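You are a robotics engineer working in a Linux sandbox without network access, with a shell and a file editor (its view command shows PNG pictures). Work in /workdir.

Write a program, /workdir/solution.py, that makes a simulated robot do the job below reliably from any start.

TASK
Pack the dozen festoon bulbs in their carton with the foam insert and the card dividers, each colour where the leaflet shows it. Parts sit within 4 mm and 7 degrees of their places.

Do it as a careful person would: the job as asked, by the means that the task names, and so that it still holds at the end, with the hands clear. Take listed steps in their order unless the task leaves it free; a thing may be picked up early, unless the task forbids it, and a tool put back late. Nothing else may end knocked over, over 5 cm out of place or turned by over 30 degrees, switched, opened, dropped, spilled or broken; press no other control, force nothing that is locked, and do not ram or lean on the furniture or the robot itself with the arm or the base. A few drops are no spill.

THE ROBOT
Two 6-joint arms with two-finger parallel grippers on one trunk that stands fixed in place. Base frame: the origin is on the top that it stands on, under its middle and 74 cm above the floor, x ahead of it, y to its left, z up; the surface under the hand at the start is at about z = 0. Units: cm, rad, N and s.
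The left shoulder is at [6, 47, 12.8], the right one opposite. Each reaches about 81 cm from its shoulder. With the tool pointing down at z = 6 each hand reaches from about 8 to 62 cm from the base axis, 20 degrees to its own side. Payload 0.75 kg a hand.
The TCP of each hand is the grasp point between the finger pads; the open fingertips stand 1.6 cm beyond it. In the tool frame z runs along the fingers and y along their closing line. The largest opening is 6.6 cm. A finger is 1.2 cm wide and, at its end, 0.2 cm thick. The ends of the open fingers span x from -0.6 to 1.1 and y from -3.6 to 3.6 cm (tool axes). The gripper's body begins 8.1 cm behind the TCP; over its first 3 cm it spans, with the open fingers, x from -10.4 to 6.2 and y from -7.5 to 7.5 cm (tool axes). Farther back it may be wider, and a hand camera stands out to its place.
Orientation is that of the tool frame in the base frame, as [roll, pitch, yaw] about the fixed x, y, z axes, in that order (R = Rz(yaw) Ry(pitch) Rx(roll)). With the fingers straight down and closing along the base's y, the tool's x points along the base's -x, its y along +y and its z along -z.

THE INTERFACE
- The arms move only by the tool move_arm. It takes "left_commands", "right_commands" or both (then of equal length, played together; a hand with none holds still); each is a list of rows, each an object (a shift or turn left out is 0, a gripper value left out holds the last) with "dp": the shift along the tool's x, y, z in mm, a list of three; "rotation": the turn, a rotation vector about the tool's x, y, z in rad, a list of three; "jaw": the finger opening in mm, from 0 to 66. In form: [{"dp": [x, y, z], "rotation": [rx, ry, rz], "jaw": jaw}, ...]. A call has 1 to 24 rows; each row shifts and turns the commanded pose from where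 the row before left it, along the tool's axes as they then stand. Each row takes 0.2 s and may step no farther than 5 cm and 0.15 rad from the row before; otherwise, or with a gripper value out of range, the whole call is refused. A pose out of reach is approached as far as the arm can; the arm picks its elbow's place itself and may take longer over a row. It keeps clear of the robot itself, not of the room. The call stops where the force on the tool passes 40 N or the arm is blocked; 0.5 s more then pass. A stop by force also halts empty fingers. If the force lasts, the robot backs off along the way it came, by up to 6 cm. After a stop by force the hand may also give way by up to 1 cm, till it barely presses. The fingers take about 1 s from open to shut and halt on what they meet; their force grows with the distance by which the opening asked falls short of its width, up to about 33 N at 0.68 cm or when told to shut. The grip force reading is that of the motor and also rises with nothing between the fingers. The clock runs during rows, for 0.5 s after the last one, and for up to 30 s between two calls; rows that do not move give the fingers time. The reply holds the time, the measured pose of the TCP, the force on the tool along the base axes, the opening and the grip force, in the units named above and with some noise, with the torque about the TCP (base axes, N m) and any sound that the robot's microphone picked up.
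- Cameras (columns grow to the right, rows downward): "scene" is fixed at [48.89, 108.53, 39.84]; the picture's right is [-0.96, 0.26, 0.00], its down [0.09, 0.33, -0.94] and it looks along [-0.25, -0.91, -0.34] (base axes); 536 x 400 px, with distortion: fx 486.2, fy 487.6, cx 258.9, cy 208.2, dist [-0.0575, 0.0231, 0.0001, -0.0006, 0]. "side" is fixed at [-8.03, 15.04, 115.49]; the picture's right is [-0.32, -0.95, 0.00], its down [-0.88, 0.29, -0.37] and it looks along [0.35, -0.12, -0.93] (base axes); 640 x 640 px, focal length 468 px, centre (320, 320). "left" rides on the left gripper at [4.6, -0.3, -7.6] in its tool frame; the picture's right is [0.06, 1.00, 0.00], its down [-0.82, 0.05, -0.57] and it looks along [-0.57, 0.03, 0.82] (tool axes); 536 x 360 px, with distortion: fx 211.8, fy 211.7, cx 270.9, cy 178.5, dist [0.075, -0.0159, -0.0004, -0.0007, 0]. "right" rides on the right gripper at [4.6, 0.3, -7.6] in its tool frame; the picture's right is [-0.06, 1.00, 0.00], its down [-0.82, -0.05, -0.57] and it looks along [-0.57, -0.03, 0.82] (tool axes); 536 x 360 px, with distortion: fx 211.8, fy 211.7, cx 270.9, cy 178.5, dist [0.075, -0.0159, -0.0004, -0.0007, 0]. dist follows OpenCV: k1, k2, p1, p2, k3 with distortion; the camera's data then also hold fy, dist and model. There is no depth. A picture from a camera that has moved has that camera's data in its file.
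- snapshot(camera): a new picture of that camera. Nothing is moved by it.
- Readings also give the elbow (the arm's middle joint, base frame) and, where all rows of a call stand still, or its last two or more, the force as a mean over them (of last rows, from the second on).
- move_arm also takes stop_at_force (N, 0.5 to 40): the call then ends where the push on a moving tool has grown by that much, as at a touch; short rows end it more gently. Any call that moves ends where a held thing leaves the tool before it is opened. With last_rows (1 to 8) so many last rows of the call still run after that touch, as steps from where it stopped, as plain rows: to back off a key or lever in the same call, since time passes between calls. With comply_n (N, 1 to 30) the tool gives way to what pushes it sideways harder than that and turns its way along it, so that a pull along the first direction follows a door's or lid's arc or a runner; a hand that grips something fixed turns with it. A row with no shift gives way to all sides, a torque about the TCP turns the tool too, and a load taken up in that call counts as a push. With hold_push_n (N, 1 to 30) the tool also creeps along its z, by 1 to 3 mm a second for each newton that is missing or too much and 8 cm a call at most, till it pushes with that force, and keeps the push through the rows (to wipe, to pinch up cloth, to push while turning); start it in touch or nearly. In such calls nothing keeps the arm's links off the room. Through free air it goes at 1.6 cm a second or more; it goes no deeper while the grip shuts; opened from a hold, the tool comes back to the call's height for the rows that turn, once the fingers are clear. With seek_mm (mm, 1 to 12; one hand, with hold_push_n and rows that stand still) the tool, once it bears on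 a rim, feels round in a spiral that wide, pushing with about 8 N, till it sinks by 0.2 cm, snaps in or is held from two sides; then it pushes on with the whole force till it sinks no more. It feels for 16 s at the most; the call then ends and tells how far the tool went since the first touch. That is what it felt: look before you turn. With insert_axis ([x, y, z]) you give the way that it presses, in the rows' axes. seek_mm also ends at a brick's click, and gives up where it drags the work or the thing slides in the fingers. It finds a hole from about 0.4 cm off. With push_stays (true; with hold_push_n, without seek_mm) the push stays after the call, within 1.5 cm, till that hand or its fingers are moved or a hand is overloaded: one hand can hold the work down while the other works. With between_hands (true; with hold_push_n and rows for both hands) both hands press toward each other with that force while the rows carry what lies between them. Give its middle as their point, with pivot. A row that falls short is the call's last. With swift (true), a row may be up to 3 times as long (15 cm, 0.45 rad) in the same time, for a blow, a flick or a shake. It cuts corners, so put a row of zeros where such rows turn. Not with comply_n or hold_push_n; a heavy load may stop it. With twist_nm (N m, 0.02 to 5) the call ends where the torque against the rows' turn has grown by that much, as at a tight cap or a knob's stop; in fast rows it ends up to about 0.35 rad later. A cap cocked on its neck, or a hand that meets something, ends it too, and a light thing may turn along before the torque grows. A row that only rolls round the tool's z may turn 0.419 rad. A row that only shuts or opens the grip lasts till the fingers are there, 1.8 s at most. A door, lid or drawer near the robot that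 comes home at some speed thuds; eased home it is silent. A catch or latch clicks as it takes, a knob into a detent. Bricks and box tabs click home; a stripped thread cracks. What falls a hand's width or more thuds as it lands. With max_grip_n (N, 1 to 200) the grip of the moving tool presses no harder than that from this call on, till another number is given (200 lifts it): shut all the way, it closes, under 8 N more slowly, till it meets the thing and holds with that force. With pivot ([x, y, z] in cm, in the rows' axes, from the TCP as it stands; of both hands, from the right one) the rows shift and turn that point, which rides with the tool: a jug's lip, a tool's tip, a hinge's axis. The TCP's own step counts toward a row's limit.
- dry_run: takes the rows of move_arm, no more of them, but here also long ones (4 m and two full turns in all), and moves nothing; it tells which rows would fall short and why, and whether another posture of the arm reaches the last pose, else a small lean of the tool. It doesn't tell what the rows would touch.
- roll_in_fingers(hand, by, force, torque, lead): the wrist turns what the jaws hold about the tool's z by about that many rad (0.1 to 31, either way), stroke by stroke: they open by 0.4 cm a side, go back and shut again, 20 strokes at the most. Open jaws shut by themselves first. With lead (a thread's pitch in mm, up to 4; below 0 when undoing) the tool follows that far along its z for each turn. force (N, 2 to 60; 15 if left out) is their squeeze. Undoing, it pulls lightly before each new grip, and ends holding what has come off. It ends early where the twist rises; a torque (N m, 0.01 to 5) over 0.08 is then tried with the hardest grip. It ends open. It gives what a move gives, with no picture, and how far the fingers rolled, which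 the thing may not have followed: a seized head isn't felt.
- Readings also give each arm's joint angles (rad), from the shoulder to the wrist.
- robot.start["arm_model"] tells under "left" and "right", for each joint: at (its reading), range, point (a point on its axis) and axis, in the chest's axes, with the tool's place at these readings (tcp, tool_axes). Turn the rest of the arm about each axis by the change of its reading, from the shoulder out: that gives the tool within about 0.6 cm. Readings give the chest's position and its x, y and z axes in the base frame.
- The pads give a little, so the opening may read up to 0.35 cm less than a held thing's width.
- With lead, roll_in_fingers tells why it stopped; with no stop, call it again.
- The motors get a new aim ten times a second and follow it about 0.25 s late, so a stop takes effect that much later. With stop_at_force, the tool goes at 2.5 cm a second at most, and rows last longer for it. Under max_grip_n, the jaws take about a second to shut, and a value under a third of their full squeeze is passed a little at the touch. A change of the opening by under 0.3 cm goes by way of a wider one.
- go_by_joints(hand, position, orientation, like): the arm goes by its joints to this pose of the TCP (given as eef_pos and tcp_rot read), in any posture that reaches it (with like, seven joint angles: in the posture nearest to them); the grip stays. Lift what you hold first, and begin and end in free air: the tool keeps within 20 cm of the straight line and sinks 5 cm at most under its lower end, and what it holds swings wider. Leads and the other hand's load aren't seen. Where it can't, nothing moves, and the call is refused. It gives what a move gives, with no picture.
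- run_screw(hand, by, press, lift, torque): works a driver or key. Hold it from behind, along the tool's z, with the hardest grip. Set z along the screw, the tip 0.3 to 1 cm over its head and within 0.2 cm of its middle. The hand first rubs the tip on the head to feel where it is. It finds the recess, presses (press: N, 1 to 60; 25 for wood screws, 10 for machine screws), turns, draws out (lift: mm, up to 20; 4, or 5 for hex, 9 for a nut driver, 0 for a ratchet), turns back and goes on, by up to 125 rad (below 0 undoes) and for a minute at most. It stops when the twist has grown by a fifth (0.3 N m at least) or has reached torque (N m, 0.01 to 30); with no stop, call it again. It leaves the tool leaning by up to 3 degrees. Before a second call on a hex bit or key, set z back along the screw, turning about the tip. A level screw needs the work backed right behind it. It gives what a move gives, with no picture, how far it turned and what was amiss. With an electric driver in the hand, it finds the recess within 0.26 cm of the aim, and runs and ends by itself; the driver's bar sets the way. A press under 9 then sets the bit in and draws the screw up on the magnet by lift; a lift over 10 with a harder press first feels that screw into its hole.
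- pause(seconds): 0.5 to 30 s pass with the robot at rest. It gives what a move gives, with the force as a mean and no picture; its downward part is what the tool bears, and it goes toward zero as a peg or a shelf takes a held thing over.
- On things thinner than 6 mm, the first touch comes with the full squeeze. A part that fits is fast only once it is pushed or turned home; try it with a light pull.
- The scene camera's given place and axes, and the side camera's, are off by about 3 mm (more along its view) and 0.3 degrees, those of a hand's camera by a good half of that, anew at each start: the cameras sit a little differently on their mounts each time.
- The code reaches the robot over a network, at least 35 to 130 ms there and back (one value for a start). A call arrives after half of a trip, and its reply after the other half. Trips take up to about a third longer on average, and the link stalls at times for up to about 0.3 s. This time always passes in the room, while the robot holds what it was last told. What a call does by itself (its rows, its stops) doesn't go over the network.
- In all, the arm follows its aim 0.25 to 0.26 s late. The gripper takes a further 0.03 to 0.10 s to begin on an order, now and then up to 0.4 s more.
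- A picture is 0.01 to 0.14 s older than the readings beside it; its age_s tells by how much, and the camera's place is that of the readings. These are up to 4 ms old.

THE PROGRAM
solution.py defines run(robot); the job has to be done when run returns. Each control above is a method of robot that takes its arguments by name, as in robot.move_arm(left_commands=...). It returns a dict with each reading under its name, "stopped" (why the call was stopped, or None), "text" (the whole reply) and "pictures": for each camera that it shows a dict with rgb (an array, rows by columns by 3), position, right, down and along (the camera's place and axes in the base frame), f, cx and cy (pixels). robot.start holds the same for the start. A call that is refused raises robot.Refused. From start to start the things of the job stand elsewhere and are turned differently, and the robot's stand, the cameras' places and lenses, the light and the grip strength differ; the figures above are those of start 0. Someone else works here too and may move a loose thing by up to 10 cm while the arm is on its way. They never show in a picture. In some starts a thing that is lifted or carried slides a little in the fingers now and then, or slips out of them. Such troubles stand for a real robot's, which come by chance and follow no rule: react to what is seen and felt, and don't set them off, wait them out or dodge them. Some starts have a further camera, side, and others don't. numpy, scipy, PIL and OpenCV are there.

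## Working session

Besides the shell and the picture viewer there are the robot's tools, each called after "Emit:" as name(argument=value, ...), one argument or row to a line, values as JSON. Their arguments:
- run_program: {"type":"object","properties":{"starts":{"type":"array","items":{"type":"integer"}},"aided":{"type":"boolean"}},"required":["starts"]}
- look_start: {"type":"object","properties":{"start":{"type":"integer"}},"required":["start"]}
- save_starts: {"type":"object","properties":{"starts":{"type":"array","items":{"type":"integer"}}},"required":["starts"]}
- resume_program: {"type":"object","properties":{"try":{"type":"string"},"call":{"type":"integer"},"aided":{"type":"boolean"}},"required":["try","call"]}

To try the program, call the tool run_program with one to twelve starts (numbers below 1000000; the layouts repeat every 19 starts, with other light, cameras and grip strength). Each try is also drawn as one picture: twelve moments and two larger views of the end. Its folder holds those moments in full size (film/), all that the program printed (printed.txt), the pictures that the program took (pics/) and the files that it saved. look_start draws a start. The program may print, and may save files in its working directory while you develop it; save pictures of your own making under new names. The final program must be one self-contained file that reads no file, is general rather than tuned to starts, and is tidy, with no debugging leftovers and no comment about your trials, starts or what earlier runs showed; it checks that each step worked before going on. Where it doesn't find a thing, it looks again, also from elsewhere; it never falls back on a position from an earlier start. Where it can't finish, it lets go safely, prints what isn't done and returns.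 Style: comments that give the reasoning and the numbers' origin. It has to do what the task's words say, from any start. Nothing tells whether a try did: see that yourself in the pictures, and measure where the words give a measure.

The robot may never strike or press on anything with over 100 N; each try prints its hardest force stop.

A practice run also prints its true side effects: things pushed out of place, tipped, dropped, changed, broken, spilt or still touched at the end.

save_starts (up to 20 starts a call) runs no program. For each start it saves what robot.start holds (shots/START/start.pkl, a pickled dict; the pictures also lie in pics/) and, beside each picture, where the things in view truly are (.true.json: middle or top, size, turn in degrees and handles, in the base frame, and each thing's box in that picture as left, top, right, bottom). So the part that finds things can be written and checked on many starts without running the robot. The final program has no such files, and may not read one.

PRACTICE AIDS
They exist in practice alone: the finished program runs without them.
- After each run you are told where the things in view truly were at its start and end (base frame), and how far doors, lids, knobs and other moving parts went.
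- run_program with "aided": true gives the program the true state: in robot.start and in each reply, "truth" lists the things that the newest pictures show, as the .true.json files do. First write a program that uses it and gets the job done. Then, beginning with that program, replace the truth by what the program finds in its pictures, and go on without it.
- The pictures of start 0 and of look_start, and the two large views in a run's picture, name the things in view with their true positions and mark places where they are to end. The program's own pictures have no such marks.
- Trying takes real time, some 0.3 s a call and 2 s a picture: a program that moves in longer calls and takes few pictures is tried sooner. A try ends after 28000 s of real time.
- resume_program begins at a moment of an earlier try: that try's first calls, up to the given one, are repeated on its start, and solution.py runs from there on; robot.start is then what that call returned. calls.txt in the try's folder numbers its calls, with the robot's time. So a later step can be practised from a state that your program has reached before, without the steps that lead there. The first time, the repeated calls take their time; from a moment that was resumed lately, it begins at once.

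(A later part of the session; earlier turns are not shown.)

```bash
cd /workdir && cat src/50_scene.py
```

```text
# ---------------------------------------------------------------------------
# Finding and following things
# ---------------------------------------------------------------------------


FIXED = (0,) * 6
FOUND = 0.42  # a model in the right place meets half of its edges or more, one in a wrong place a third


def flat(shift, turn):
    """Doubts about a thing that lies on the table."""
    return [shift, shift, 0.02, 0.001, 0.001, turn]


def brown_cover(view):
    """A function of the camera's pose in the bench's frame: how much more brown than anything else
    the carton and the racked dividers would cover in the picture."""
    solid = Shape()
    solid.box(-CARTON_OUT + 2 * Z, CARTON_OUT + RIM * Z)
    for size, y in zip(CARDS, RACK_Y):
        solid.box([-size[0], y - size[1], 2], size + [0, y, RACK_FLOOR])
    pixels = np.mgrid[4:view.free.shape[1]:7, 4:view.free.shape[0]:7].reshape(2, -1).T
    pixels = pixels[view.shows(pixels)]
    ends, brown = 300 * view.rays(pixels), cardness(sample(view.rgb, pixels)) - 0.5
    return lambda camera: brown[solid.hides(camera[:3, 3], apply(camera, ends))].sum()


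class Scene:
    def __init__(self, robot):
        self.robot, self.belief, self.things = robot, Belief(), []
        self.left, self.right = self.arms = [Arm(robot, name, self.belief) for name in ("left", "right")]
        self.left.other, self.right.other = self.right, self.left
        self.cameras = {name: Thing(self.belief, name, None, None, View(picture).told, [0.3, 0.3, 0.6] + [0.006] * 3)
                        for name, picture in robot.start["pictures"].items() if name in ("scene", "side")}
        self.casts = {name: colour_cast(picture["rgb"]) for name, picture in robot.start["pictures"].items()}
        self.fixed = sorted(self.cameras, reverse=True)
        self.cameras.update(left=self.left.camera, right=self.right.camera)
        self.feet = self.add("robot", robot_base_shape([arm.shoulder for arm in self.arms]))
        self.bench = self.add("bench", furniture_shape())
        self.carton = self.add("carton", carton_shape(), self.bench)
        self.tray = self.add("tray", tray_shape(), self.bench, np.eye(4), flat(0.2, 0.008))
        self.rack = Thing(self.belief, "rack", None, self.bench, np.eye(4), flat(0.2, 0.008))
        self.cards = [self.add("long divider" if size is LONG else "short divider", card_shape(size),
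                               self.rack, frame([0, y, RACK_FLOOR]), [0.1, 0.04, 0.02, 0.03, 0.001, 0.004])
                      for size, y in zip(CARDS, RACK_Y)]
        self.leaflet = self.add("leaflet", leaflet_shape(), self.bench, frame([30, 0, 0]))
        self.foam = Thing(self.belief, "foam insert", foam_shape())

    def add(self, *description):
        self.things.append(Thing(self.belief, *description))
        return self.things[-1]

    def picture(self, name, taken=None):
        view = View((taken or self.robot.snapshot(camera=name))["pictures"][name], self.casts[name])
        view.camera = self.cameras[name]
        if view.camera.parent:
            view.camera.parent.fingers.shape.blot_out(view, inv(view.camera.pose()) @ view.camera.parent.pose())
        return view

    def fit(self, views, things):
        """Correct the belief by these things' edges. Gives, for each thing that is in view, the
        share of its edges that was met. One that does not count as FOUND is left out of the fit."""
        everything = self.things + [arm.fingers for arm in self.arms]
        things, shares = list(things), {}

        def shape_in(view, thing):
            if thing.parent is view.camera.parent and thing not in self.things or thing in things:
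                # The own fingers tell how the camera sits on its hand.
                return thing.shape.seen_from((inv(thing.pose()) @ view.camera.pose())[:3, 3])
            return thing.shape.as_cover()

        def poses_at(state):
            cameras = inv([view.camera.pose(state) for view in views])
            return cameras[:, None] @ np.array([thing.pose(state) for thing in everything])

        for view in views:  # lens and light shift the edges a little, and differently in each picture
            self.belief.doubt(view.camera.slot, [0.005] * 3 + [0.0003] * 3)
        while things:
            sights = [(view, [shape_in(view, thing) for thing in everything]) for view in views]
            mean, cov, tally = align(sights, poses_at, self.belief.mean, self.belief.cov)
            tally = {thing: tally[:, everything.index(thing)].sum(0) for thing in things}
            shares.update({thing: met / count for thing, (met, count) in tally.items() if count >= 8})
            things = [thing for thing, (met, count) in tally.items() if met >= FOUND * count]
            if len(things) == len(tally):
                self.belief.mean, self.belief.cov = mean, cov
                break
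        return shares

    def best_of(self, trials):
        """Run each trial from the same belief, and keep the outcome of the one that scores best.
        A later one has to be clearly better; none is run after a score of 0.8."""
        before, best = (self.belief.mean, self.belief.cov), (-1,)
        for trial in trials:
            self.belief.mean, self.belief.cov = (array.copy() for array in before)
            score = trial()
            if score > best[0] + 0.07:
                best = score, self.belief.mean, self.belief.cov
            if score > 0.8:
                break
        score, self.belief.mean, self.belief.cov = best
        return score

    def landmarks(self, *more):
        return [thing for thing in dict.fromkeys([self.carton, self.tray, self.foam, *self.cards, *more])
                if thing in self.things]

    def refit(self, views, part, doubts, about=np.eye(4)):
        """Fit a part that may have moved by any of the doubts, in the axes `about` of its own frame.
        Gives the share of its edges that was met."""
        moves = np.array([six_of(about @ small_move(step) @ inv(about)) for step in 1e-4 * np.eye(6)]).T / 1e-4
        shares = []

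        def trial(sigmas):
            self.belief.cov[part.slot, part.slot] += (moves * sigmas) @ (moves * sigmas).T
            shares.append(self.fit(views, self.landmarks(part)))
            return shares[-1].get(part, 0)

        before = self.belief.mean.copy(), self.belief.cov.copy()
        share = self.best_of(functools.partial(trial, sigmas) for sigmas in doubts)
        if len(views) > 1 and part is not self.carton and shares[0].get(self.carton, 1) < 0.55:
            # The carton is loose in its nest: a finger can push it, or lift it onto the nest's rim.
            self.belief.mean, self.belief.cov = before
            self.refit(views, self.carton, [FIXED, flat(0.4, 0.02), [0.5, 0.5, 0.6, 0.05, 0.05, 0.03]])
            share = self.best_of(functools.partial(trial, sigmas) for sigmas in doubts)
        return share

    def spot_bench(self, views):
        """Put the carton and the racked dividers where their outline covers the most brown."""
        covers = [(brown_cover(view), view.camera.pose()) for view in views]

        def cover(place):
            return sum(cover_from(inv(frame(place)) @ camera) for cover_from, camera in covers)

        best = max(itertools.product(range(18, 52, 3), range(-24, 25, 3), [0]), key=cover)
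        best = max(best + np.mgrid[-2:3, -2:3, :1].reshape(3, -1).T, key=cover)
        self.bench.put(None, frame(best), [1.5, 1.5, 0, 0, 0, 0.05])

    def spot_hand(self, view):
        """A hand can be turned by 10 degrees from how it is read, which is farther than edges are
        followed. So it is first turned until that outline covers the most brown in its picture."""
        arm, cover_from = view.camera.parent, brown_cover(view)
        back, best = inv(self.bench.pose()), arm.pose()
        for step in (0.08, 0.03, 0.015):
            poses = [best @ frame(axes=rot(step * turn)) for turn in np.mgrid[-2:3, -2:3, -2:3].reshape(3, -1).T]
            best = max(poses, key=lambda pose: cover_from(back @ pose @ arm.mount))
        self.belief.learn(lambda state: six_of(inv(best) @ arm.pose(state))[3:], 0.025)

    def spot_foam(self, views):
        """Put the foam where its top's edges match best in these pictures, laid flat on its plane."""
        cell = 0.25
        ground = np.mgrid[5:75:cell, 5:85:cell, FOAM[2]:FOAM[2] + 1][..., 0].transpose(1, 2, 0)
        slopes = 0
        for view in views:
            points = apply(inv(view.camera.pose()), ground)
            pixels = view.project(points)
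            light = cv2.GaussianBlur(np.log(sample(view.rgb, pixels).min(2) + 30), (0, 0), 1)
            slope = np.stack(np.gradient(light), -1) * (view.shows(pixels) & (points[..., 2] > 1))[..., None]
            slopes = slopes + np.float32(cv2.GaussianBlur(slope / (norm(slope, axis=2, keepdims=True) + 0.03), (0, 0), 1.2))
        edges = foam_shape().edges
        half, found = int(16 / cell), []
        for yaw in np.arange(60) * np.pi / 60:
            axes = rot(Z * yaw)
            pattern = np.zeros((2 * half + 1, 2 * half + 1, 2), np.float32)
            spots = np.int32(np.round(edges[:, :3] @ axes[:2].T / cell)) + half
            np.add.at(pattern, tuple(spots.T), -edges[:, 6:9] @ axes[:2].T / len(edges))
            match = cv2.matchTemplate(slopes, pattern, cv2.TM_CCORR)
            row, column = np.unravel_index(match.argmax(), match.shape)
            found.append((match.max(), frame(ground[row + half, column + half] * [1, 1, 0], axes)))
        if self.foam not in self.things:
            self.things.append(self.foam)
        self.foam.put(None, max(found, key=lambda pair: pair[0])[1], flat(0.8, 0.05))

    def spot_leaflet(self, views):
        """Put the leaflet where it is brightest inside its rim, compared with outside."""
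        rim = self.leaflet.shape.edges[::10]
        probes = np.array([rim[:, :3] + way * rim[:, 6:9] for way in (-0.8, 0.8, 2)])
        lean = rot(-Y * np.pi / 3)
        poses = self.bench.pose() @ np.array([frame([x, y, 0.5], rot(Z * yaw) @ lean) for x, y, yaw in itertools.product(
            range(12, 25), range(-14, 18), np.linspace(-0.2, 0.2, 9))])
        contrast = 0
        for view in views:
            seen = inv(view.camera.pose()) @ poses
            pixels = view.project(probes @ seen[:, None, :3, :3].swapaxes(2, 3) + seen[:, None, None, :3, 3])
            light = np.log(sample(view.rgb.min(2), pixels) + 20)
            step = np.tanh(4 * (light[:, 0] - light[:, 1:].max(1)))
            contrast = contrast + ((step - 0.2) * view.shows(pixels).all(1)).sum(1)
        self.leaflet.put(self.bench, poses[contrast.argmax()], [0.6] * 3 + [0.025] * 3)
        # The sheet is no precise part, so nothing else is corrected by it.
        kept = self.belief.mean.copy(), self.belief.cov.copy()
        share = self.fit(views, [self.leaflet]).get(self.leaflet, 0)
        found = inv(self.bench.pose()) @ self.leaflet.pose()
        self.belief.mean, self.belief.cov = kept
        self.leaflet.put(self.bench, self.bench.pose() @ found, FIXED)
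        paper = apply(self.leaflet.pose(), np.mgrid[2:28:0.7, -19:19:0.7, 0.1:1].reshape(3, -1).T)
        for view in views:  # its paper is the surest white
            seen = apply(inv(view.camera.pose()), paper[self.sees(view, paper, 0)])
            if share > FOUND and len(seen) > 200:
                cast = self.casts[view.camera.name]
                self.casts[view.camera.name] = colour_cast(cast * sample(view.rgb, view.project(seen)))

    def sees(self, view, points, size, camera=None, spare=()):
        """Which balls of this size round these points the camera sees, from its place or another."""
        camera = view.camera.pose() if camera is None else camera
        seen = apply(inv(camera), points)
        around = seen[:, None] + size * np.array([X, -X, Y, -Y])
        clear = view.shows(view.project(around)).all(1) & (seen[:, 2] > 3)
        for thing in self.things:
            if thing not in spare:
                back = inv(thing.pose())
                clear &= ~thing.shape.hides(apply(back, camera[:3, 3]), apply(back, points))
        return clear

    def colours_at(self, view, points):
        pixels = view.project(apply(inv(view.camera.pose()), points))
        return glassness(sample(view.rgb, pixels)) * view.shows(pixels)[..., None]

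    def read_chart(self, view):
        """The colours in the leaflet's view from above, far row first, or None."""
        dots = np.array([[row, column, 0] for row in (1, 0, -1) for column in (1.5, 0.5, -0.5, -1.5)]) * CHART_PITCH
        shifts = np.mgrid[-2:2.1:0.2, -2:2.1:0.2, :1].reshape(3, -1).T
        spots = CHART + shifts[:, None, None] + dots[:, None] + 0.45 * np.array([X, -X, Y, -Y])
        shown = self.colours_at(view, apply(self.leaflet.pose(), spots)).mean(2)
        shown = shown[shown.max(2).sum(1).argmax()]
        return shown.argmax(1).tolist() if shown.max(1).min() > 0.7 else None

    @property
    def bulbs(self):
        return [thing for thing in self.things if isinstance(thing.shape, BulbShape)]

    def loose_bulbs(self):
        return [bulb for bulb in self.bulbs if bulb.parent is self.bench]

    def in_carton(self, point):
        return (abs(apply(inv(self.carton.pose()), point)) < CARTON_OUT)[:2].all()

    def neck_match(self, view, bulb, ups):
        """For each direction of the bulb's axis: the area (cm2) of its glass that would then lie on
        its colour in the picture, less the area that would not."""
        eye, centre = view.camera.pose()[:3, 3], bulb.pose()[:3, 3]
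        points = centre + np.mgrid[-4:4.1:0.2, -4:4.1:0.2, :1].reshape(3, -1).T @ turn_onto(Z, centre - eye).T
        points = points[self.sees(view, points, 0, spare=[bulb, self.bench])]
        for other in self.bulbs:  # one that stands behind it must not pass for its neck
            if other is not bulb and other.shape.colour == bulb.shape.colour:
                back = inv(other.pose())
                points = points[~other.shape.hides(apply(back, eye), apply(back, eye + 9 * (points - eye)))]
        rays = unit(points - eye)

        def covered(ways, radius):
            balls = centre - eye - np.reshape(ways, (-1, 1, 1)) * ups
            return ((balls * balls).sum(2, keepdims=True) - (balls @ rays.T) ** 2 < radius ** 2).any(0)

        cap_in_front = covered([4.2], 1.3) & (ups @ (centre - eye) > 0)[:, None]
        glass = (covered([0], GLOBE) | covered([1.6, 2.2], 1.42)) & ~cap_in_front
        return 0.2 ** 2 * glass @ (2 * self.colours_at(view, points)[:, bulb.shape.colour] - 1)

    def likeliest_axis(self, views, bulb, tilts=np.arange(0.15, 2, 0.15)):
        """The bulb's axis as these pictures show it, and by how much that suits them better than
        the believed one. Glints and shadows alone make up to 1.3 cm2."""
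        ups = np.array([bulb.pose()[:3, 2]] + [rot(Z * yaw) @ rot(Y * tilt) @ Z for tilt in tilts for yaw in np.arange(72) * np.pi / 36])
        match = sum(self.neck_match(view, bulb, ups) for view in views)
        gains, ups = match[1:] - match[0], ups[1:]
        alike = (gains > gains.max() - 0.3) & (ups @ ups[gains.argmax()] > 0.9)
        return unit(ups[alike].mean(0)), gains.max()

    def spot_bulbs(self, view):
        """Bring the list of loose bulbs up to date with a picture from a hand."""
        camera, bench, spotted = view.camera.pose(), self.bench.pose(), []
        for bulb in self.loose_bulbs():
            probes = bulb.pose()[:3, 3] + np.r_[np.eye(3), -np.eye(3)]
            if (self.sees(view, probes, 0.5, spare=[bulb]).all()
                    and self.colours_at(view, probes)[:, bulb.shape.colour].mean() < 0.25):
                self.forget(bulb)
        for colour, ray, angle in find_globes(view):
            way = GLOBE / np.sin(angle)
            centre, ray = apply(camera, ray * way), camera[:3, :3] @ ray
            if way > 42 or not 0.5 < centre[2] < (11.5 if self.in_carton(centre) else 8) or apply(inv(bench), centre)[1] > 45:
                continue
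            # The way to a globe is far less sure than its direction, above all if it is half hidden.
            offs = {bulb: bulb.pose()[:3, 3] - centre for bulb in self.bulbs if bulb.shape.colour == colour}
            near = [bulb for bulb, off in offs.items()
                    if norm(off) < 4.4 or bulb.parent is not self.bench and norm(np.cross(off, ray)) < 2.5]
            bulb = min(near, key=lambda bulb: norm(offs[bulb]), default=None)
            if bulb is None:
                bulb = self.add(COLOURS[colour] + " bulb", BulbShape(colour), self.bench)
            elif bulb.parent is not self.bench or way > max(bulb.seen_from, 22) and norm(np.cross(offs[bulb], ray)) < 1:
                continue
            height = GLOBE if centre[2] < (GLOBE + STEM) / 2 else STEM + 0.1
            height = np.clip(height, centre[2] - way ** 2 / 800, centre[2] + way ** 2 / 800)
            bulb.seen_from = way
            bulb.put(self.bench, frame(centre + ray * (height - centre[2]) / ray[2]), FIXED)
            spotted.append(bulb)
        for bulb in spotted:
            centre = bulb.pose()[:3, 3]
            on_table = centre[2] < (GLOBE + STEM) / 2
            up, gain = self.likeliest_axis([view], bulb, *[[LYING]] * int(on_table))
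            if on_table or gain > 2 and bulb.seen_from < 25:  # it may also lie on the tray, or lean in a cell
                bulb.put(self.bench, frame(centre, rot(Z * np.arctan2(up[1], up[0])) @ rot(Y * angle_between(Z, up))), FIXED)

    def forget(self, part):
        """It is no longer known where the part is."""
        part.put(None, np.eye(4), FIXED)
        self.things = [thing for thing in self.things if thing is not part]
```

```bash
cd /workdir && cat src/55_ways.py src/60_hands.py
```

```text
    # Room to move

    def clearance(self, arm, spare=(), stops=(), floor=-np.inf):
        """A function that gives, for joints and an opening, the least gap between the arm, with
        what it holds, and everything but the spared things. The other arm counts where it is and
        at its coming stops."""
        others = [(thing.shape, inv(thing.pose())) for thing in self.things if thing not in (*spare, arm.held)]
        partner = np.vstack([arm.other.balls(joints) for joints in (arm.other.joints, *stops)])
        load = arm.held.shape.skin() if arm.held else np.zeros((0, 4))
        in_hand = inv(arm.pose()) @ arm.held.pose() if arm.held else np.eye(4)

        def gap(joints, opening=None):
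            carried = np.c_[apply(arm.pose(None, joints) @ in_hand, load[:, :3]), load[:, 3]]
            balls = np.r_[arm.balls(joints, opening), carried]
            gaps = [(shape.distance(apply(back, balls[:, :3])) - balls[:, 3]).min() for shape, back in others]
            gaps.append((balls[:, 2] - balls[:, 3]).min() - floor)
            pairs = [(balls[13:], balls[:5])] + [(balls, partner)] * (arm.other not in spare)
            return min(gaps + [(cdist(a[:, :3], b[:, :3]) - a[:, 3:] - b[:, 3]).min() - 1.5 for a, b in pairs])

        return gap

    def travel(self, arm, pose):
        """Take the tool to a pose by the shortest way that keeps clear of everything, and above
        the bulbs' height, since someone may have moved one."""
        gap, ends = self.clearance(arm, floor=STEM + GLOBE), [arm.joints, arm.solve(pose)]
        if self.clearance(arm)(ends[1]) < 0 or not arm.allows(ends[1], 0.3):
            raise Trouble(f"the {arm.name} arm has no room where it is to go")
        tight = [(arm.pose(None, joints)[:3, 3], gap(joints)) for joints in ends]
        nodes = list(ends)
        for joints, pull, height in itertools.product(np.linspace(*ends, 5), (0, 0.4, 1), (0, 5, 11, 18)):
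            drawn_in = joints + pull * (arm.home - joints) * [0, 1, 1, 1, 1, 0]
            nodes += [arm.inverse(raised(arm.forward(drawn_in)[0], height))]
        nodes += [np.r_[arm.home[:5], joints[5]] for joints in ends]
        nodes = np.array(ends + [joints for joints in nodes[2:] if arm.allows(joints)])

        @functools.lru_cache(None)
        def free(a, b):
            # 2.5 cm of room, except close to an end that has less.
            for joints in np.linspace(nodes[a], nodes[b], int(abs(nodes[b] - nodes[a]).max() / 0.03) + 3)[1:]:
                place = arm.pose(None, joints)[:3, 3]
                if gap(joints) < min(2.5, *(least - 0.3 + 0.2 * norm(place - end) for end, least in tight)):
                    return False
            return True

        lengths = cdist(nodes, nodes, w=[1, 1, 1, 0.3, 0.3, 0.1]) + 0.1
        while True:
            previous, route = dijkstra(lengths, indices=0, return_predecessors=True)[1], [1]
            if previous[1] < 0:
                raise Trouble(f"the {arm.name} arm finds no free way")
            while route[0]:
                route.insert(0, previous[route[0]])
            blocked = next((leg for leg in zip(route, route[1:]) if not free(*leg)), None)
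            if not blocked:
                break
            lengths[blocked] = np.inf
        for node in route[1:]:
            arm.swing(nodes[node])

    def viewpoints(self, arm, target, options, stops=()):
        """The free poses from which the hand's camera sees the target past its fingers.
        An option is a heading, a lean and a distance."""
        gap = self.clearance(arm, stops=stops, floor=STEM + GLOBE)
        for heading, lean, distance in options:
            axes = tool_axes(heading, lean)
            pose = frame(target - axes @ (arm.mount[:3, 3] + distance * rot(-0.22 * Y) @ Z), axes)
            joints = arm.solve(pose)
            if arm.allows(joints) and gap(joints) > 3:
                yield pose

    def look_at(self, arm, target, options):
        """Go to the first of these viewpoints that is free, if there is one."""
        for pose in itertools.islice(self.viewpoints(arm, target, options), 1):
            self.travel(arm, pose)


# ---------------------------------------------------------------------------
# Taking a part, lowering it into its place and letting go
# ---------------------------------------------------------------------------

CARRY = RIM + 2  # the height of a carried part's lowest point


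def grip_at(point, axes, reach):
    """The tool's pose when this point lies between the pads, `reach` behind the fingertips."""
    return frame(point, axes) @ frame([-PAD_X, 0, reach - TIP_Z])


def backed(pose, way):
    return pose @ frame(-way * Z)


def stops_round(arm, pose):
    """Where the hand stops as it comes down to grip at this pose, and as it lifts."""
    return [arm.leant(stop) for stop in (backed(pose, 10), backed(pose, 4), pose, raised(pose, 4), raised(pose, CARRY))]


def fingertips(opening):
    return np.array([[PAD_X, side * opening / 2, TIP_Z] for side in (-1, 1)])


class Hands(Scene):
    def __init__(self, robot):
        super().__init__(robot)
        self.site = Thing(self.belief, "site")  # where the held part is to end

    def workable(self, arm, gap, poses, opening, margin=1.0):
        """The least gap at these poses; below 0 also if one is out of reach."""
        least = np.inf
        for joints in map(arm.solve, poses):
            least = min(least, gap(joints, opening) if arm.allows(joints, margin) else -9)
            if least < -0.5:
                break
        return least

    def watch(self, worker, heading, poses):
        """Put the idle hand where its camera looks into the carton, clear of the other hand's poses.
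        A hand's own camera sees a card only edge on, and a bulb nearly from above."""
        arm, stops = worker.other, [worker.solve(pose) for pose in poses]
        headings = np.sign(worker.shoulder[1]) * (heading + np.array([0, 0.2, -0.2, 0.4, 0.7]))
        options = [(heading, lean, way) for way in (34, 39, 46) for heading in headings for lean in (0.85, 0.7)]
        pose = next(self.viewpoints(arm, apply(self.bench.pose(), 7 * Z), options, stops), arm.pose(None, arm.home))
        if norm(arm.miss(pose, [0 * Z, 9 * X])) > 2:
            self.travel(arm, pose)

    def take(self, arm, part, grip, opening, depth, doubts):
        """Grip a part, whose near side lies `depth` behind the fingertips, and lift it.
        It is looked at again at each stop, as someone may move it; the doubts are in the room's axes."""
        self.travel(arm, stops_round(arm, part.pose() @ grip)[0])
        for way in (depth + 0.8, 0, 0):
            view = self.picture(arm.name)
            if way and part in self.bulbs:
                self.spot_bulbs(view)
            share = part in self.things and self.refit([view], part, [doubts], frame(axes=part.pose()[:3, :3].T))
            if share < (0.7 if part is self.foam else FOUND):
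                self.forget(part)
                raise Trouble(f"the {part.name} is not where it was")
            pose = part.pose() @ grip
            if way and self.workable(arm, self.clearance(arm, [part]), stops_round(arm, pose), opening, 0.5) < -0.3:
                raise Trouble(f"there is no room to grip the {part.name}")
            with contextlib.suppress(OutOfReach):
                arm.steer(arm.leant(backed(pose, way)), fingertips(opening), 0.2 if way else 0.11)
            if norm(arm.miss(arm.leant(backed(pose, way)), fingertips(opening)), axis=1).max() > 0.6:
                raise Trouble(f"the fingers did not get round the {part.name}")
            if way:
                arm.jaws(opening)
        # Glass and foam are held firmly enough by well under the full 33 N.
        arm.jaws(0, 14 if part in self.bulbs else 20)
        part.put(arm, part.pose(), FIXED)
        arm.held = part
        self.check_hold(arm)
        self.refit([self.picture(arm.name)], part, [[0.07, 0.1, 0.07, 0.02, 0.005, 0.015]], inv(part.pose()) @ arm.pose())
        self.rise(arm)
        self.check_hold(arm)

    def check_hold(self, arm):
        # The pads give: a card reads 0.2, the foam 3.4 and a globe 4.3.
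        part = arm.held
        if not 0.8 * part.shape.thickness - 0.16 < arm.opening < part.shape.thickness + 0.6:
            arm.held = None
            self.forget(part)
            raise Trouble(f"the {part.name} is not between the fingers")

    def rise(self, arm):
        """Straight up, slowly at first, until the held part or the fingers are above the carton."""
        lowest = apply(arm.held.pose(), arm.held.shape.feet) if arm.held else apply(arm.pose(), fingertips(arm.opening)) - 3 * Z
        start, way = arm.pose(), CARRY + 0.3 - lowest[:, 2].min()
        for height, pace in ((min(way - 1, 4), 1), (way, 1.8)):
            if height > 0.5:
                arm.slide(arm.leant(raised(start, height)), pace, free=height == way)

    def track(self, arm, turns=True):
        """Look at the held part, which may have slid or turned between the pads."""
        self.check_hold(arm)
        part, views = arm.held, [self.picture(hand.name) for hand in (arm, arm.other)]

        def refit(*doubts):
            pads = inv(part.pose()) @ arm.pose() @ frame([PAD_X, 0, 0.6])
            return self.refit(views, part, np.array(doubts) * [1, 1, 1, turns, turns, turns], pads)

        share = refit([0.02, 0.01, 0.02, 0.003, 0.004, 0.003], [0.4, 0.02, 0.6, 0.02, 0.1, 0.02])
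        if turns and part in self.bulbs:  # a globe can turn right round, farther than edges are followed
            pose, (up, gain) = part.pose(), self.likeliest_axis(views, part)
            if gain > 1.5:
                part.put(arm, frame(pose[:3, 3], turn_onto(pose[:3, 2], up) @ pose[:3, :3]), FIXED)
                share = refit([0.1, 0.02, 0.1, 0.1, 0.1, 0.1])
        return share

    def aim(self, arm, height, twist=FIXED):
        """The tool's pose that holds the part at this height above its site, moved by the twist."""
        return raised(self.site.pose() @ small_move(twist), height) @ inv(arm.held.pose()) @ arm.pose()

    def hold(self, arm, height, tolerance, twist=FIXED):
        feet = apply(inv(arm.pose()) @ arm.held.pose(), arm.held.shape.feet)
        arm.steer(self.aim(arm, height, twist), feet, tolerance)

    def sink(self, arm, pose):
        """Go down in short steps, and stop where the hand stays 0.7 cm behind: it then presses
        with about 15 N. Tells whether it got there."""
        start = arm.pose()
        change = six_of(inv(start) @ pose)
        count = int(norm(change[:3]) / 0.55) + 1
        for share in np.arange(1, count + 1) / count:
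            step = start @ small_move(share * change)
            arm.slide(step, free=False)
            if arm.pose()[2, 3] - step[2, 3] > 0.7:
                arm.slide(raised(arm.pose(), -0.1), free=False)
                return False
        return True

    def proud(self, part):
        """By how much the part's highest foot is above its site."""
        return apply(inv(self.site.pose()) @ part.pose(), part.shape.feet)[:, 2].max() - part.shape.feet[0][2]

    def let_go(self, arm, opening):
        part, arm.held = arm.held, None
        part.put(self.bench, self.site.pose(), FIXED)
        arm.jaws(opening)
        self.rise(arm)
        arm.jaws(OPEN)
        self.belief.doubt(self.carton.slot, [0.03, 0.03, 0, 0, 0, 0.002])  # its nest has some play

    def check_seat(self, part, doubts, play):
        """Look whether the part is on its site; from then on it counts as part of the carton."""
        part.put(self.bench, self.site.pose(), FIXED)
        if self.refit([self.picture(arm.name) for arm in self.arms], part, doubts) < FOUND:
            self.forget(part)
            raise Trouble(f"the {part.name} is not to be seen in its place")
        off = inv(self.site.pose()) @ part.pose()
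        if self.proud(part) > 0.35 or norm(off[:2, 3]) > play or norm(six_of(off)[3:]) > 0.1:
            raise Trouble(f"the {part.name} is not home")
        part.hang_on(self.carton)

    def recover(self):
        """After a step that failed, bring both hands into free air with what they still hold."""
        for arm in self.arms:
            if arm.held:
                arm.send([STILL] * 5)  # empty fingers need a second to shut
                with contextlib.suppress(Trouble):
                    self.check_hold(arm)
            if not arm.held and arm.opening < OPEN - 0.5:
                arm.jaws(arm.opening + 0.5)
            self.rise(arm)
            if not arm.held and arm.opening < OPEN - 0.2:
                arm.jaws(OPEN)

    def persist(self, step, *details, tries=10):
        """Repeat a step until it tells that its part is in place."""
        for _ in range(tries):
            try:
                self.recover()
                if step(*details):
                    return
            except Trouble as trouble:
                print(f"Trying again: {trouble}.")
        raise Trouble(f"no success in {tries} tries")
```

```bash
cd /workdir && cat src/70_job.py
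```

```text
# ---------------------------------------------------------------------------
# The job, in the leaflet's order
# ---------------------------------------------------------------------------

FOAM_TOP = FLOOR + FOAM[2]
DIVIDER_TOP = FOAM_TOP + SHORT[2]
AROUND, LOOSE = 5.5, 4.75  # the openings that go round a globe, and that just let go of it
BERTH = 11  # the controller keeps the open hand 4 cm off the arm's base, whose radius is 7


def globe_grip(centre, heading, lean, roll):
    return grip_at(centre, tool_axes(heading, lean) @ rot(X * roll), 1.0)


class Job(Hands):
    def __init__(self, robot):
        super().__init__(robot)
        self.tried = []  # the tool's poses at which bulbs were to be gripped

    def find_bench(self):
        """Find the carton with its rack, tray and leaflet, and calibrate both arms on them."""
        views = [self.picture(name, self.robot.start) for name in self.fixed + ["left", "right"]]
        self.spot_bench(views)
        fresh = self.belief.mean.copy(), self.belief.cov.copy()

        def trial(order):
            for view in order:
                if view.camera.parent:
                    self.spot_hand(view)
                self.fit([view], self.landmarks())
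            return min(self.fit([view], self.landmarks()).get(self.carton, 0) for view in order if view.camera.parent)

        for heading in (0.9, 0.5, 1.3):
            for arm in self.arms:
                side = np.sign(arm.shoulder[1])
                options = itertools.product(-side * np.array([heading, heading + 0.3]), (0.55, 0.4, 0.7, 0.25), (38, 33))
                self.look_at(arm, apply(self.bench.pose(), 9 * side * Y), options)
            views = [self.picture(name) for name in self.fixed + ["left", "right"]]
            self.spot_bench(views)
            if self.best_of(functools.partial(trial, order) for order in (views, views[::-1])) > 0.55:
                self.spot_leaflet(views)
                return
            self.belief.mean, self.belief.cov = (array.copy() for array in fresh)
        raise Trouble("the carton was not found")

    def find_chart(self):
        """Read the colours off the leaflet until two views agree, since a bulb may stand before it."""
        arm, readings = self.right, []
        options = [(heading, lean, way) for way in (27, 33) for lean in (0.3, 0.1, 0.5) for heading in (0.7, 0.2, 1.1)]
        for pose in self.viewpoints(arm, apply(self.leaflet.pose(), CHART), options):
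            self.travel(arm, pose)
            view = self.picture(arm.name)
            self.fit([view], self.landmarks())
            self.spot_bulbs(view)
            chart = self.read_chart(view)
            if chart in readings:
                return chart
            if chart:
                readings.append(chart)
            else:
                self.spot_leaflet([view] + [self.picture(name) for name in self.fixed + ["left"]])
        raise Trouble("the leaflet could not be read")

    def choose(self, arm, part, grips, goals, opening):
        """The first of the grips (in the part's frame), and a goal for it, that the arm can make."""
        gap = self.clearance(arm, (part, arm.other))
        for room, grip, goal in itertools.product((0.5, 0.05), grips, goals):
            poses = [raised(pose, height) @ grip for pose in (part.pose(), goal) for height in (0, CARRY - pose[2, 3])]
            if self.workable(arm, gap, poses, opening) > room:
                return grip, goal, poses
        return None

    # The foam

    def find_foam(self):
        arm, bench = self.left, self.bench.pose()
        views = [self.picture(name) for name in self.fixed]
        for search in (None, [5, 48, 0], [-5, 60, 0], [20, 40, 0]):
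            self.spot_foam(views)
            target = self.foam.pose()[:3, 3] if search is None else apply(bench, search)
            options = itertools.product((0, -0.6, 0.6), (0.1, 0.3, -0.2, 0.5), [30 if search is None else 38])
            self.look_at(arm, target, options)
            view = self.picture(arm.name)
            for evidence in (views, [view]):
                self.spot_foam(evidence)
                if self.fit([view], self.landmarks()).get(self.foam, 0) > 0.75:
                    return
            views = [self.picture(name) for name in self.fixed]
        self.forget(self.foam)
        raise Trouble("the foam insert was not found")

    def pack_foam(self):
        arm, foam = self.left, self.foam
        if not arm.held:
            if foam not in self.things:
                self.find_foam()
            grips = [grip_at([a * PITCH, b * PITCH, FOAM[2]], tool_axes(heading), 1.1)
                     for b in (0, -1, 1) for a in (0, -1, 1) for heading in (-np.pi / 2, np.pi / 2)]
            goals = [self.carton.pose() @ frame(FLOOR * Z, rot(Z * turn)) for turn in (-np.pi / 2, np.pi / 2)]
            plan = self.choose(arm, foam, grips, goals, 4.8)
            if not plan:
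                raise Trouble("the foam insert is out of reach")
            self.site.put(self.carton, plan[1], FIXED)
            self.watch(arm, 1.3, plan[2])
            self.take(arm, foam, plan[0], 5.5, 1.1, flat(0.1, 0.01))
        # It has only 0.19 cm of play to each wall. So it goes in tilted: one corner enters well
        # inside, then moves out to its two walls, which leaves nearly twice the play for the rest.
        a, b, _ = np.sign(apply(inv(self.site.pose()), arm.shoulder))
        corner, tilt, rim = np.array([a, b, 0, 0, 0, 0]), np.array([0, 0, 0, -0.07 * b, 0.052 * a, 0]), RIM - FLOOR
        self.travel(arm, self.aim(arm, rim + 2.2, tilt - 0.3 * corner))
        self.track(arm)
        self.hold(arm, rim + 0.65, 0.2, tilt - 0.3 * corner)
        self.track(arm)
        self.hold(arm, rim + 0.55, 0.12, tilt + 0.08 * corner)
        through = self.sink(arm, self.aim(arm, rim - 0.7, tilt + 0.1 * corner)) and self.sink(arm, self.aim(arm, rim - 2))
        self.track(arm)
        if not through or self.proud(foam) > rim - 0.8:
            raise Trouble("the foam insert caught on the carton's rim")
        self.sink(arm, self.aim(arm, 0))
        self.let_go(arm, 4.8)
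        self.check_seat(foam, [flat(0.12, 0.008), [0.15, 0.15, 0.8, 0.06, 0.06, 0.01]], 0.4)
        return True

    # The dividers

    def slot(self, index):
        """Where a divider belongs: two long ones in the foam's grooves, three short ones across them."""
        middle = self.carton.pose() @ frame((inv(self.carton.pose()) @ self.foam.pose())[:3, 3] * X)
        if index < 2:
            return middle @ frame([(0.5 - index) * PITCH, 0, FOAM_TOP - GROOVE_DEPTH], rot(-Z * np.pi / 2))
        return middle @ frame([0, (index - 3) * PITCH, FOAM_TOP])

    def take_card(self, index):
        """The left hand cannot always reach the farthest slot. It then leaves the card in the
        nearest one, and the right hand takes it on from there."""
        card, long = self.cards[index], index < 2
        if card not in self.things:
            raise Trouble(f"the {card.name} was lost")
        # The fingers go between the slots, where there is room for them in the carton.
        tops = [[-a * PITCH, 0, LONG[2]] for a in (0.5, 1.5)] if long else [SHORT * Z]
        grips = [grip_at(top, tool_axes(0, lean), 2.0) for top in tops for lean in (0.3, 0.45, 0.55)]
        in_carton = self.in_carton(card.pose()[:3, 3])
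        for arm, slot in [(self.left, index), (self.right, index)] + [(self.left, 4)] * (not long and not in_carton):
            plan = self.choose(arm, card, grips, [self.slot(slot)], 1.6)
            if plan:
                self.site.put(self.carton, plan[1], FIXED)
                self.watch(arm, 0.8 if long else 1.3, plan[2])
                self.take(arm, card, plan[0], 1.6, 2.0, [0.05, 0.03, 0, 0.01, 0, 0])
                return arm
        raise Trouble(f"the {card.name} is out of reach")

    def pack_card(self, index):
        card = self.cards[index]
        arm = card.parent if card.parent in self.arms else self.take_card(index)
        seat = (inv(self.carton.pose()) @ self.site.pose())[2, 3]
        mouth = (FOAM_TOP if index < 2 else DIVIDER_TOP) - seat
        # Askew by 0.25 rad, its ends pass the rim with 0.45 cm or more to spare, instead of 0.19.
        askew = max(([0, 0, 0, 0, 0, turn] for turn in (-0.25, 0.25)), key=lambda twist: arm.solve(self.aim(arm, 0, twist))[2])
        self.travel(arm, self.aim(arm, CARRY - seat, askew))
        self.track(arm)
        self.hold(arm, RIM + 0.6 - seat, 0.2, askew)
        if not self.sink(arm, self.aim(arm, max(mouth + 0.65, RIM - 2 - seat), askew)):
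            raise Trouble(f"the {card.name} caught on the carton's rim")
        self.hold(arm, mouth + 0.65, 0.2)
        self.track(arm)
        self.hold(arm, mouth + 0.35, 0.1)
        self.sink(arm, self.aim(arm, 0))
        self.track(arm)
        if self.proud(card) > 0.6 * mouth:
            raise Trouble(f"the {card.name} did not enter its slot")
        self.let_go(arm, 1.6)
        for part in [self.foam] + self.cards[:index]:  # they may have been pushed about within their play
            self.belief.doubt(part.slot, [0.04, 0.04, 0, 0, 0, 0.002])
        self.check_seat(card, [[0.12, 0.08, 0.02, 0.02, 0.001, 0.006], [0.2, 0.2, 0.8, 0.05, 0.06, 0.01]], 0.45)
        return norm(self.site.pose()[:3, 3] - self.slot(index)[:3, 3]) < 1

    # The bulbs

    def survey(self, wanted):
        """Look round with the right hand until loose bulbs of all these colours are known."""
        arm, bench = self.right, self.bench.pose()

        def missing():
            return Counter(wanted) - Counter(bulb.shape.colour for bulb in self.loose_bulbs())

        def covered(camera):
            return self.sees(view, unseen, 2, camera) & (norm(unseen - camera[:3, 3], axis=1) < 37)

        if not missing():
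            return
        self.travel(self.left, self.left.pose(None, self.left.home))
        unseen = apply(bench, np.mgrid[-36:WALL_AHEAD:3, WALL_RIGHT + 3:28:3, 4:5].reshape(3, -1).T)
        unseen = np.r_[unseen, unseen]  # each place gets two chances
        gap = self.clearance(arm)
        poses = [bench @ frame([x, y, 22], tool_axes(heading, lean)) for x, y, heading, lean in itertools.product(
            range(-24, 25, 8), range(-44, 9, 13), (-0.8, 0, 1.57), (0, 0.35))]
        poses = [pose for pose in poses if self.workable(arm, gap, [pose], OPEN) > 3]
        for _ in range(16):
            view = self.picture(arm.name)
            self.fit([view], self.landmarks())
            self.spot_bulbs(view)
            if not missing():
                return
            seen = np.flatnonzero(covered(view.camera.pose()))
            unseen = np.delete(unseen, seen[np.unique(unseen[seen], axis=0, return_index=True)[1]], axis=0)
            self.travel(arm, poses.pop(np.argmax([covered(pose @ arm.mount).sum() for pose in poses])))

    def strain(self, arm, pose):
        """A small penalty for a twisted wrist, in cm of room."""
        return abs(arm.solve(pose)) @ [0, 0, 0, 0.15, 0, 0.05]

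    def bulb_grips(self, arm, bulb, tilts):
        """Poses that grip round the globe, for all headings and these leans and rolls, each with its merit."""
        gap, place = self.clearance(arm, (bulb, arm.other)), bulb.pose()
        out = unit(arm.outward(place[:3, 3]))
        for heading, (lean, roll) in itertools.product(np.arctan2(out[1], out[0]) + np.arange(24) * np.pi / 12, tilts):
            pose = globe_grip(place[:3, 3], heading, lean, roll)
            cap, lacking = -place[:3, 2] @ pose[:3, :3], max(BERTH - arm.berth(pose), 0)
            # The pads stay off the neck; by the arm's base both fingers keep equally far from it.
            if abs(cap[1]) < 0.55 and cap[2] > -0.3 and lacking < (2.8 if abs(out @ pose[:3, 1]) < 0.05 else 0.1):
                room = self.workable(arm, gap, [frame(lacking * out) @ pose], AROUND)
                # Leant by 0.35 rad to the bulb, the hand's camera sees the cap past the globe.
                flaws = self.strain(arm, pose) + abs(cap[0] - 0.35) + 2 * abs(cap[1]) + 2 * lacking
                if room > 0.15:
                    yield min(room, 1.2) - flaws - sum(norm(pose - tried) < 0.7 for tried in self.tried), bulb, pose

    def permitted(self, arm, bulb, pose):
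        """The pose, moved away from the arm's base as far as the controller demands, or None if the
        way there and back is not free. The finger's edge then pinches the globe beside its middle."""
        gap, out = self.clearance(arm, (bulb, arm.other)), unit(arm.outward(pose[:3, 3]))

        def accepted(shift):
            stops = stops_round(arm, frame((shift - 0.1) * out) @ pose)
            return min(map(arm.berth, stops)) > BERTH + 4 or arm.accepts(stops)

        shifts = np.arange(0, 3, 0.1) if abs(out @ pose[:3, 1]) < 0.1 and not accepted(0) else [0]
        for shift in shifts[bisect.bisect(shifts, False, key=accepted):][:1]:
            stops = stops_round(arm, frame(shift * out) @ pose)
            if self.workable(arm, gap, stops, AROUND, 0.75) > 0.15:
                return stops[2]
        return None

    def in_cell(self, cell):
        place = apply(self.foam.pose(), cell)
        return [bulb for bulb in self.loose_bulbs() if norm((bulb.pose()[:3, 3] - place)[:2]) < PITCH / 2]

    def turned_for_cell(self, arm, grip, cell, margin=1.0):
        """The bulb's pose in its cell, or None, and how far above that the fingers have to let go.
        They fit beside it only along a diagonal, and only until the cap is about 1 cm in its hole."""
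        gap, options = self.clearance(arm, (*self.in_cell(cell), self.foam, arm.other)), [(np.inf, None, np.inf)]
        for diagonal in np.arange(1, 8, 2) * np.pi / 4:
            goal = self.foam.pose() @ frame(cell, rot(Z * (diagonal - np.arctan2(grip[1, 1], grip[0, 1]))))
            for height in (3.3, 2.0, 1.9, 1.8, 1.7, 1.6):
                if self.workable(arm, gap, [raised(goal, height) @ grip], LOOSE, margin) < 0.5 * margin - 0.4:
                    break
                if height < FOAM[2]:
                    options.append((height + self.strain(arm, goal @ grip), goal, height))
        return min(options, key=lambda option: option[0])[1:]

    def turned_for_table(self, arm, bulb, grip, tilt):
        """A pose, standing or lying, in which the bulb can be left where the right hand reaches it well, or None."""
        gap, bench = self.clearance(arm, (bulb, arm.other)), self.bench.pose()
        spots = apply(bench, np.mgrid[-24:WALL_AHEAD - 8:3, WALL_RIGHT + 10:10:3, 1:2].reshape(3, -1).T)
        free = np.min([thing.shape.distance(apply(inv(thing.pose()), spots))
                       for thing in self.things if thing not in (self.bench, bulb)], axis=0) - (4.5 if tilt == 0 else 6.5)
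        to_wall = apply(inv(bench), spots)[:, 1] - WALL_RIGHT
        merit = np.minimum(free, 4.5) + 0.2 * np.minimum(to_wall, 25) - 0.2 * abs(norm(self.right.outward(spots), axis=1) - 38)
        axes = bulb.pose()[:3, :3]
        axes = rot(unit(np.cross(Z, axes[:, 2])) * (tilt - angle_between(Z, axes[:, 2]))) @ axes
        for spot in spots[free > 0][np.argsort(-merit[free > 0])][:90:2]:
            goals = [frame(np.r_[spot[:2], GLOBE if tilt else STEM], rot(Z * turn) @ axes) for turn in np.arange(12) * np.pi / 6]
            # A lying bulb is easiest to stand up if its cap points away from the shoulder.
            for goal in sorted(goals, key=lambda goal: self.strain(arm, goal @ grip) + goal[:3, 2] @ unit(self.right.outward(spot))):
                if (self.workable(arm, gap, [raised(goal, height) @ grip for height in (2, CARRY)], OPEN) > 1.9
                        and arm.allows(arm.solve(goal @ grip)) and arm.berth(goal @ grip) > BERTH + 3):
                    return goal
        return None

    def take_bulb(self, bulbs, cell=None):
        """Take the handiest of these bulbs. One that lies, or that cannot be gripped as the cell needs
        it, is bound for a free place on the table first: standing if that can be done, else lying."""
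        plain = list(itertools.product((0.2, 0.35, 0.5, 0.65), [0]))
        rolled = list(itertools.product((-0.2, 0.05, 0.2, 0.35, 0.5), (0, -0.1, 0.1, -0.2, 0.2)))
        any_way = list(itertools.product(np.arange(-0.9, 0.91, 0.15), (0, -0.15, 0.15, -0.3, 0.3)))
        standing = [bulb for bulb in bulbs if bulb.pose()[2, 2] > 0.97]

        def plans(arm, bulbs, tilts):
            options = sorted((option for bulb in bulbs for option in self.bulb_grips(arm, bulb, tilts)), key=lambda option: -option[0])
            poses = ((bulb, self.permitted(arm, bulb, pose)) for _, bulb, pose in options[:60])
            return ((bulb, inv(bulb.pose()) @ pose) for bulb, pose in poses if pose is not None)

        def options():
            arm = self.right
            for tilts, drop in ((plain, 1.75), (rolled + plain[-1:], 2.05)) if cell else ():
                tilts = [tilt for tilt in tilts if self.turned_for_cell(arm, globe_grip(0 * Z, 0, *tilt), cell)[1] < drop]
                for bulb, grip in plans(arm, standing, tilts):
                    yield arm, bulb, grip, self.foam, self.turned_for_cell(arm, grip, cell)[0]
            for tilt, arm in itertools.product((0, LYING), (self.right, self.left)):
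                for bulb, grip in itertools.islice(plans(arm, set(bulbs) - set(standing) if tilt else bulbs, any_way), 12):
                    yield arm, bulb, grip, self.bench, self.turned_for_table(arm, bulb, grip, tilt)

        for arm, bulb, grip, ground, goal in options():
            if goal is not None:
                self.site.put(ground, goal, FIXED)
                self.tried.append(bulb.pose() @ grip)
                self.watch(arm, 1.0, [raised(pose, height) @ grip for pose in (bulb.pose(), goal) for height in (0, 10)])
                self.take(arm, bulb, grip, AROUND, 3.2, [0.3] * 3 + ([0] * 3 if bulb in standing else [0.02, 0.02, 0.1]))
                return arm
        for bulb in bulbs:  # so that they are looked for again
            self.forget(bulb)
        raise Trouble(f"the {bulbs[0].name} is out of reach")

    def set_down(self, arm):
        bulb = arm.held
        goals = (self.turned_for_table(arm, bulb, inv(bulb.pose()) @ arm.pose(), tilt) for tilt in (0, LYING))
        goal = next((goal for goal in goals if goal is not None), None)
        if goal is None:
            raise Trouble(f"there is no place to put down the {bulb.name}")
        self.site.put(self.bench, goal, FIXED)
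        self.travel(arm, self.aim(arm, CARRY))
        self.hold(arm, 1.5, 0.3)
        self.track(arm)
        self.hold(arm, 0.6, 0.2)
        self.sink(arm, self.aim(arm, -0.1))
        self.let_go(arm, AROUND)

    def check_bulb(self, bulb):
        """Whether it is home. If not, it counts as loose, wherever it is seen."""
        try:
            self.check_seat(bulb, [[0.2, 0.2, 0.1, 0, 0, 0], [0.5, 0.5, 1.5, 0, 0, 0]], 0.7)
        except Trouble as trouble:
            print(f"Looking again: {trouble}.")
            self.forget(bulb)
            self.spot_bulbs(self.picture(self.right.name))
            return False
        bulb.put(self.carton, bulb.pose(), FIXED)
        return True

    def pack_bulb(self, colours, cell):
        """Put a bulb of the first of the colours that are still wanted into this cell."""
        arm = next((arm for arm in self.arms if arm.held), None)
        if not arm:
            for bulb in self.in_cell(cell):  # left there by an earlier try
                self.site.put(self.foam, self.foam.pose() @ frame(cell), FIXED)
                self.look_at(self.right, self.site.pose()[:3, 3], itertools.product((0.9, 0.3, 1.5), (0, 0.2, 0.4, 0.6), [19]))
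                if bulb.shape.colour == colours[0] and self.check_bulb(bulb):
                    return True
            strays = [bulb for bulb in self.loose_bulbs() if self.in_carton(bulb.pose()[:3, 3])]
            if not strays:
                self.survey(colours)
            bulbs = strays[:1] or [bulb for bulb in self.loose_bulbs() if bulb.shape.colour == colours[0]]
            if not bulbs:
                raise Trouble(f"no {COLOURS[colours[0]]} bulb was found")
            arm = self.take_bulb(bulbs, cell if bulbs[0].shape.colour == colours[0] else None)
        bulb = arm.held
        for _ in range(3):  # the plan is made anew if the bulb has turned between the pads
            grip = inv(bulb.pose()) @ arm.pose()
            goal, height = self.turned_for_cell(arm, grip, cell)
            if goal is None:
                goal, height = self.turned_for_cell(arm, grip, cell, 0.6)
            if goal is None or self.site.parent is self.bench:
                self.set_down(arm)
                return False
            self.site.put(self.foam, goal, FIXED)
            self.travel(arm, arm.leant(self.aim(arm, CARRY - FLOOR)))
            self.track(arm)
            if angle_between(bulb.pose()[:3, 2] @ arm.pose()[:3, :3], grip[2, :3]) < 0.05:
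                break
        self.hold(arm, FOAM[2] + 0.7, 0.25)
        self.track(arm)
        self.hold(arm, FOAM[2] + 0.3, 0.08)
        self.sink(arm, self.aim(arm, height))
        self.track(arm, turns=False)  # the cap is out of sight now
        if self.proud(bulb) > FOAM[2] - 0.2:
            raise Trouble(f"the {bulb.name} did not enter its hole")
        self.let_go(arm, LOOSE)  # it slides down the rest of the hole
        return self.check_bulb(bulb)

    def steps(self, chart):
        """What there is to do, each with the method that does it and its details."""
        yield "the foam insert", self.pack_foam
        for index, card in enumerate(self.cards):
            yield f"a {card.name}", self.pack_card, index
        for index, (row, column) in enumerate(itertools.product((1, 0, -1), (1.5, 0.5, -0.5, -1.5))):
            side = np.sign((inv(self.bench.pose()) @ self.foam.pose())[1, 0])  # the foam may lie either way round
            yield f"a {COLOURS[chart[index]]} bulb", self.pack_bulb, chart[index:], [side * column * PITCH, -side * row * PITCH, STEM]


def run(robot):
    job = Job(robot)
    job.find_bench()
    for what, *step in job.steps(job.find_chart()):
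        try:
            job.persist(*step)
        except Trouble as trouble:
            print(f"Not packed: {what}: {trouble}.")
            if "bulb" not in what or job.right.held:
                break
    job.recover()
    for arm in job.arms:
        job.travel(arm, arm.pose(None, arm.home))
```

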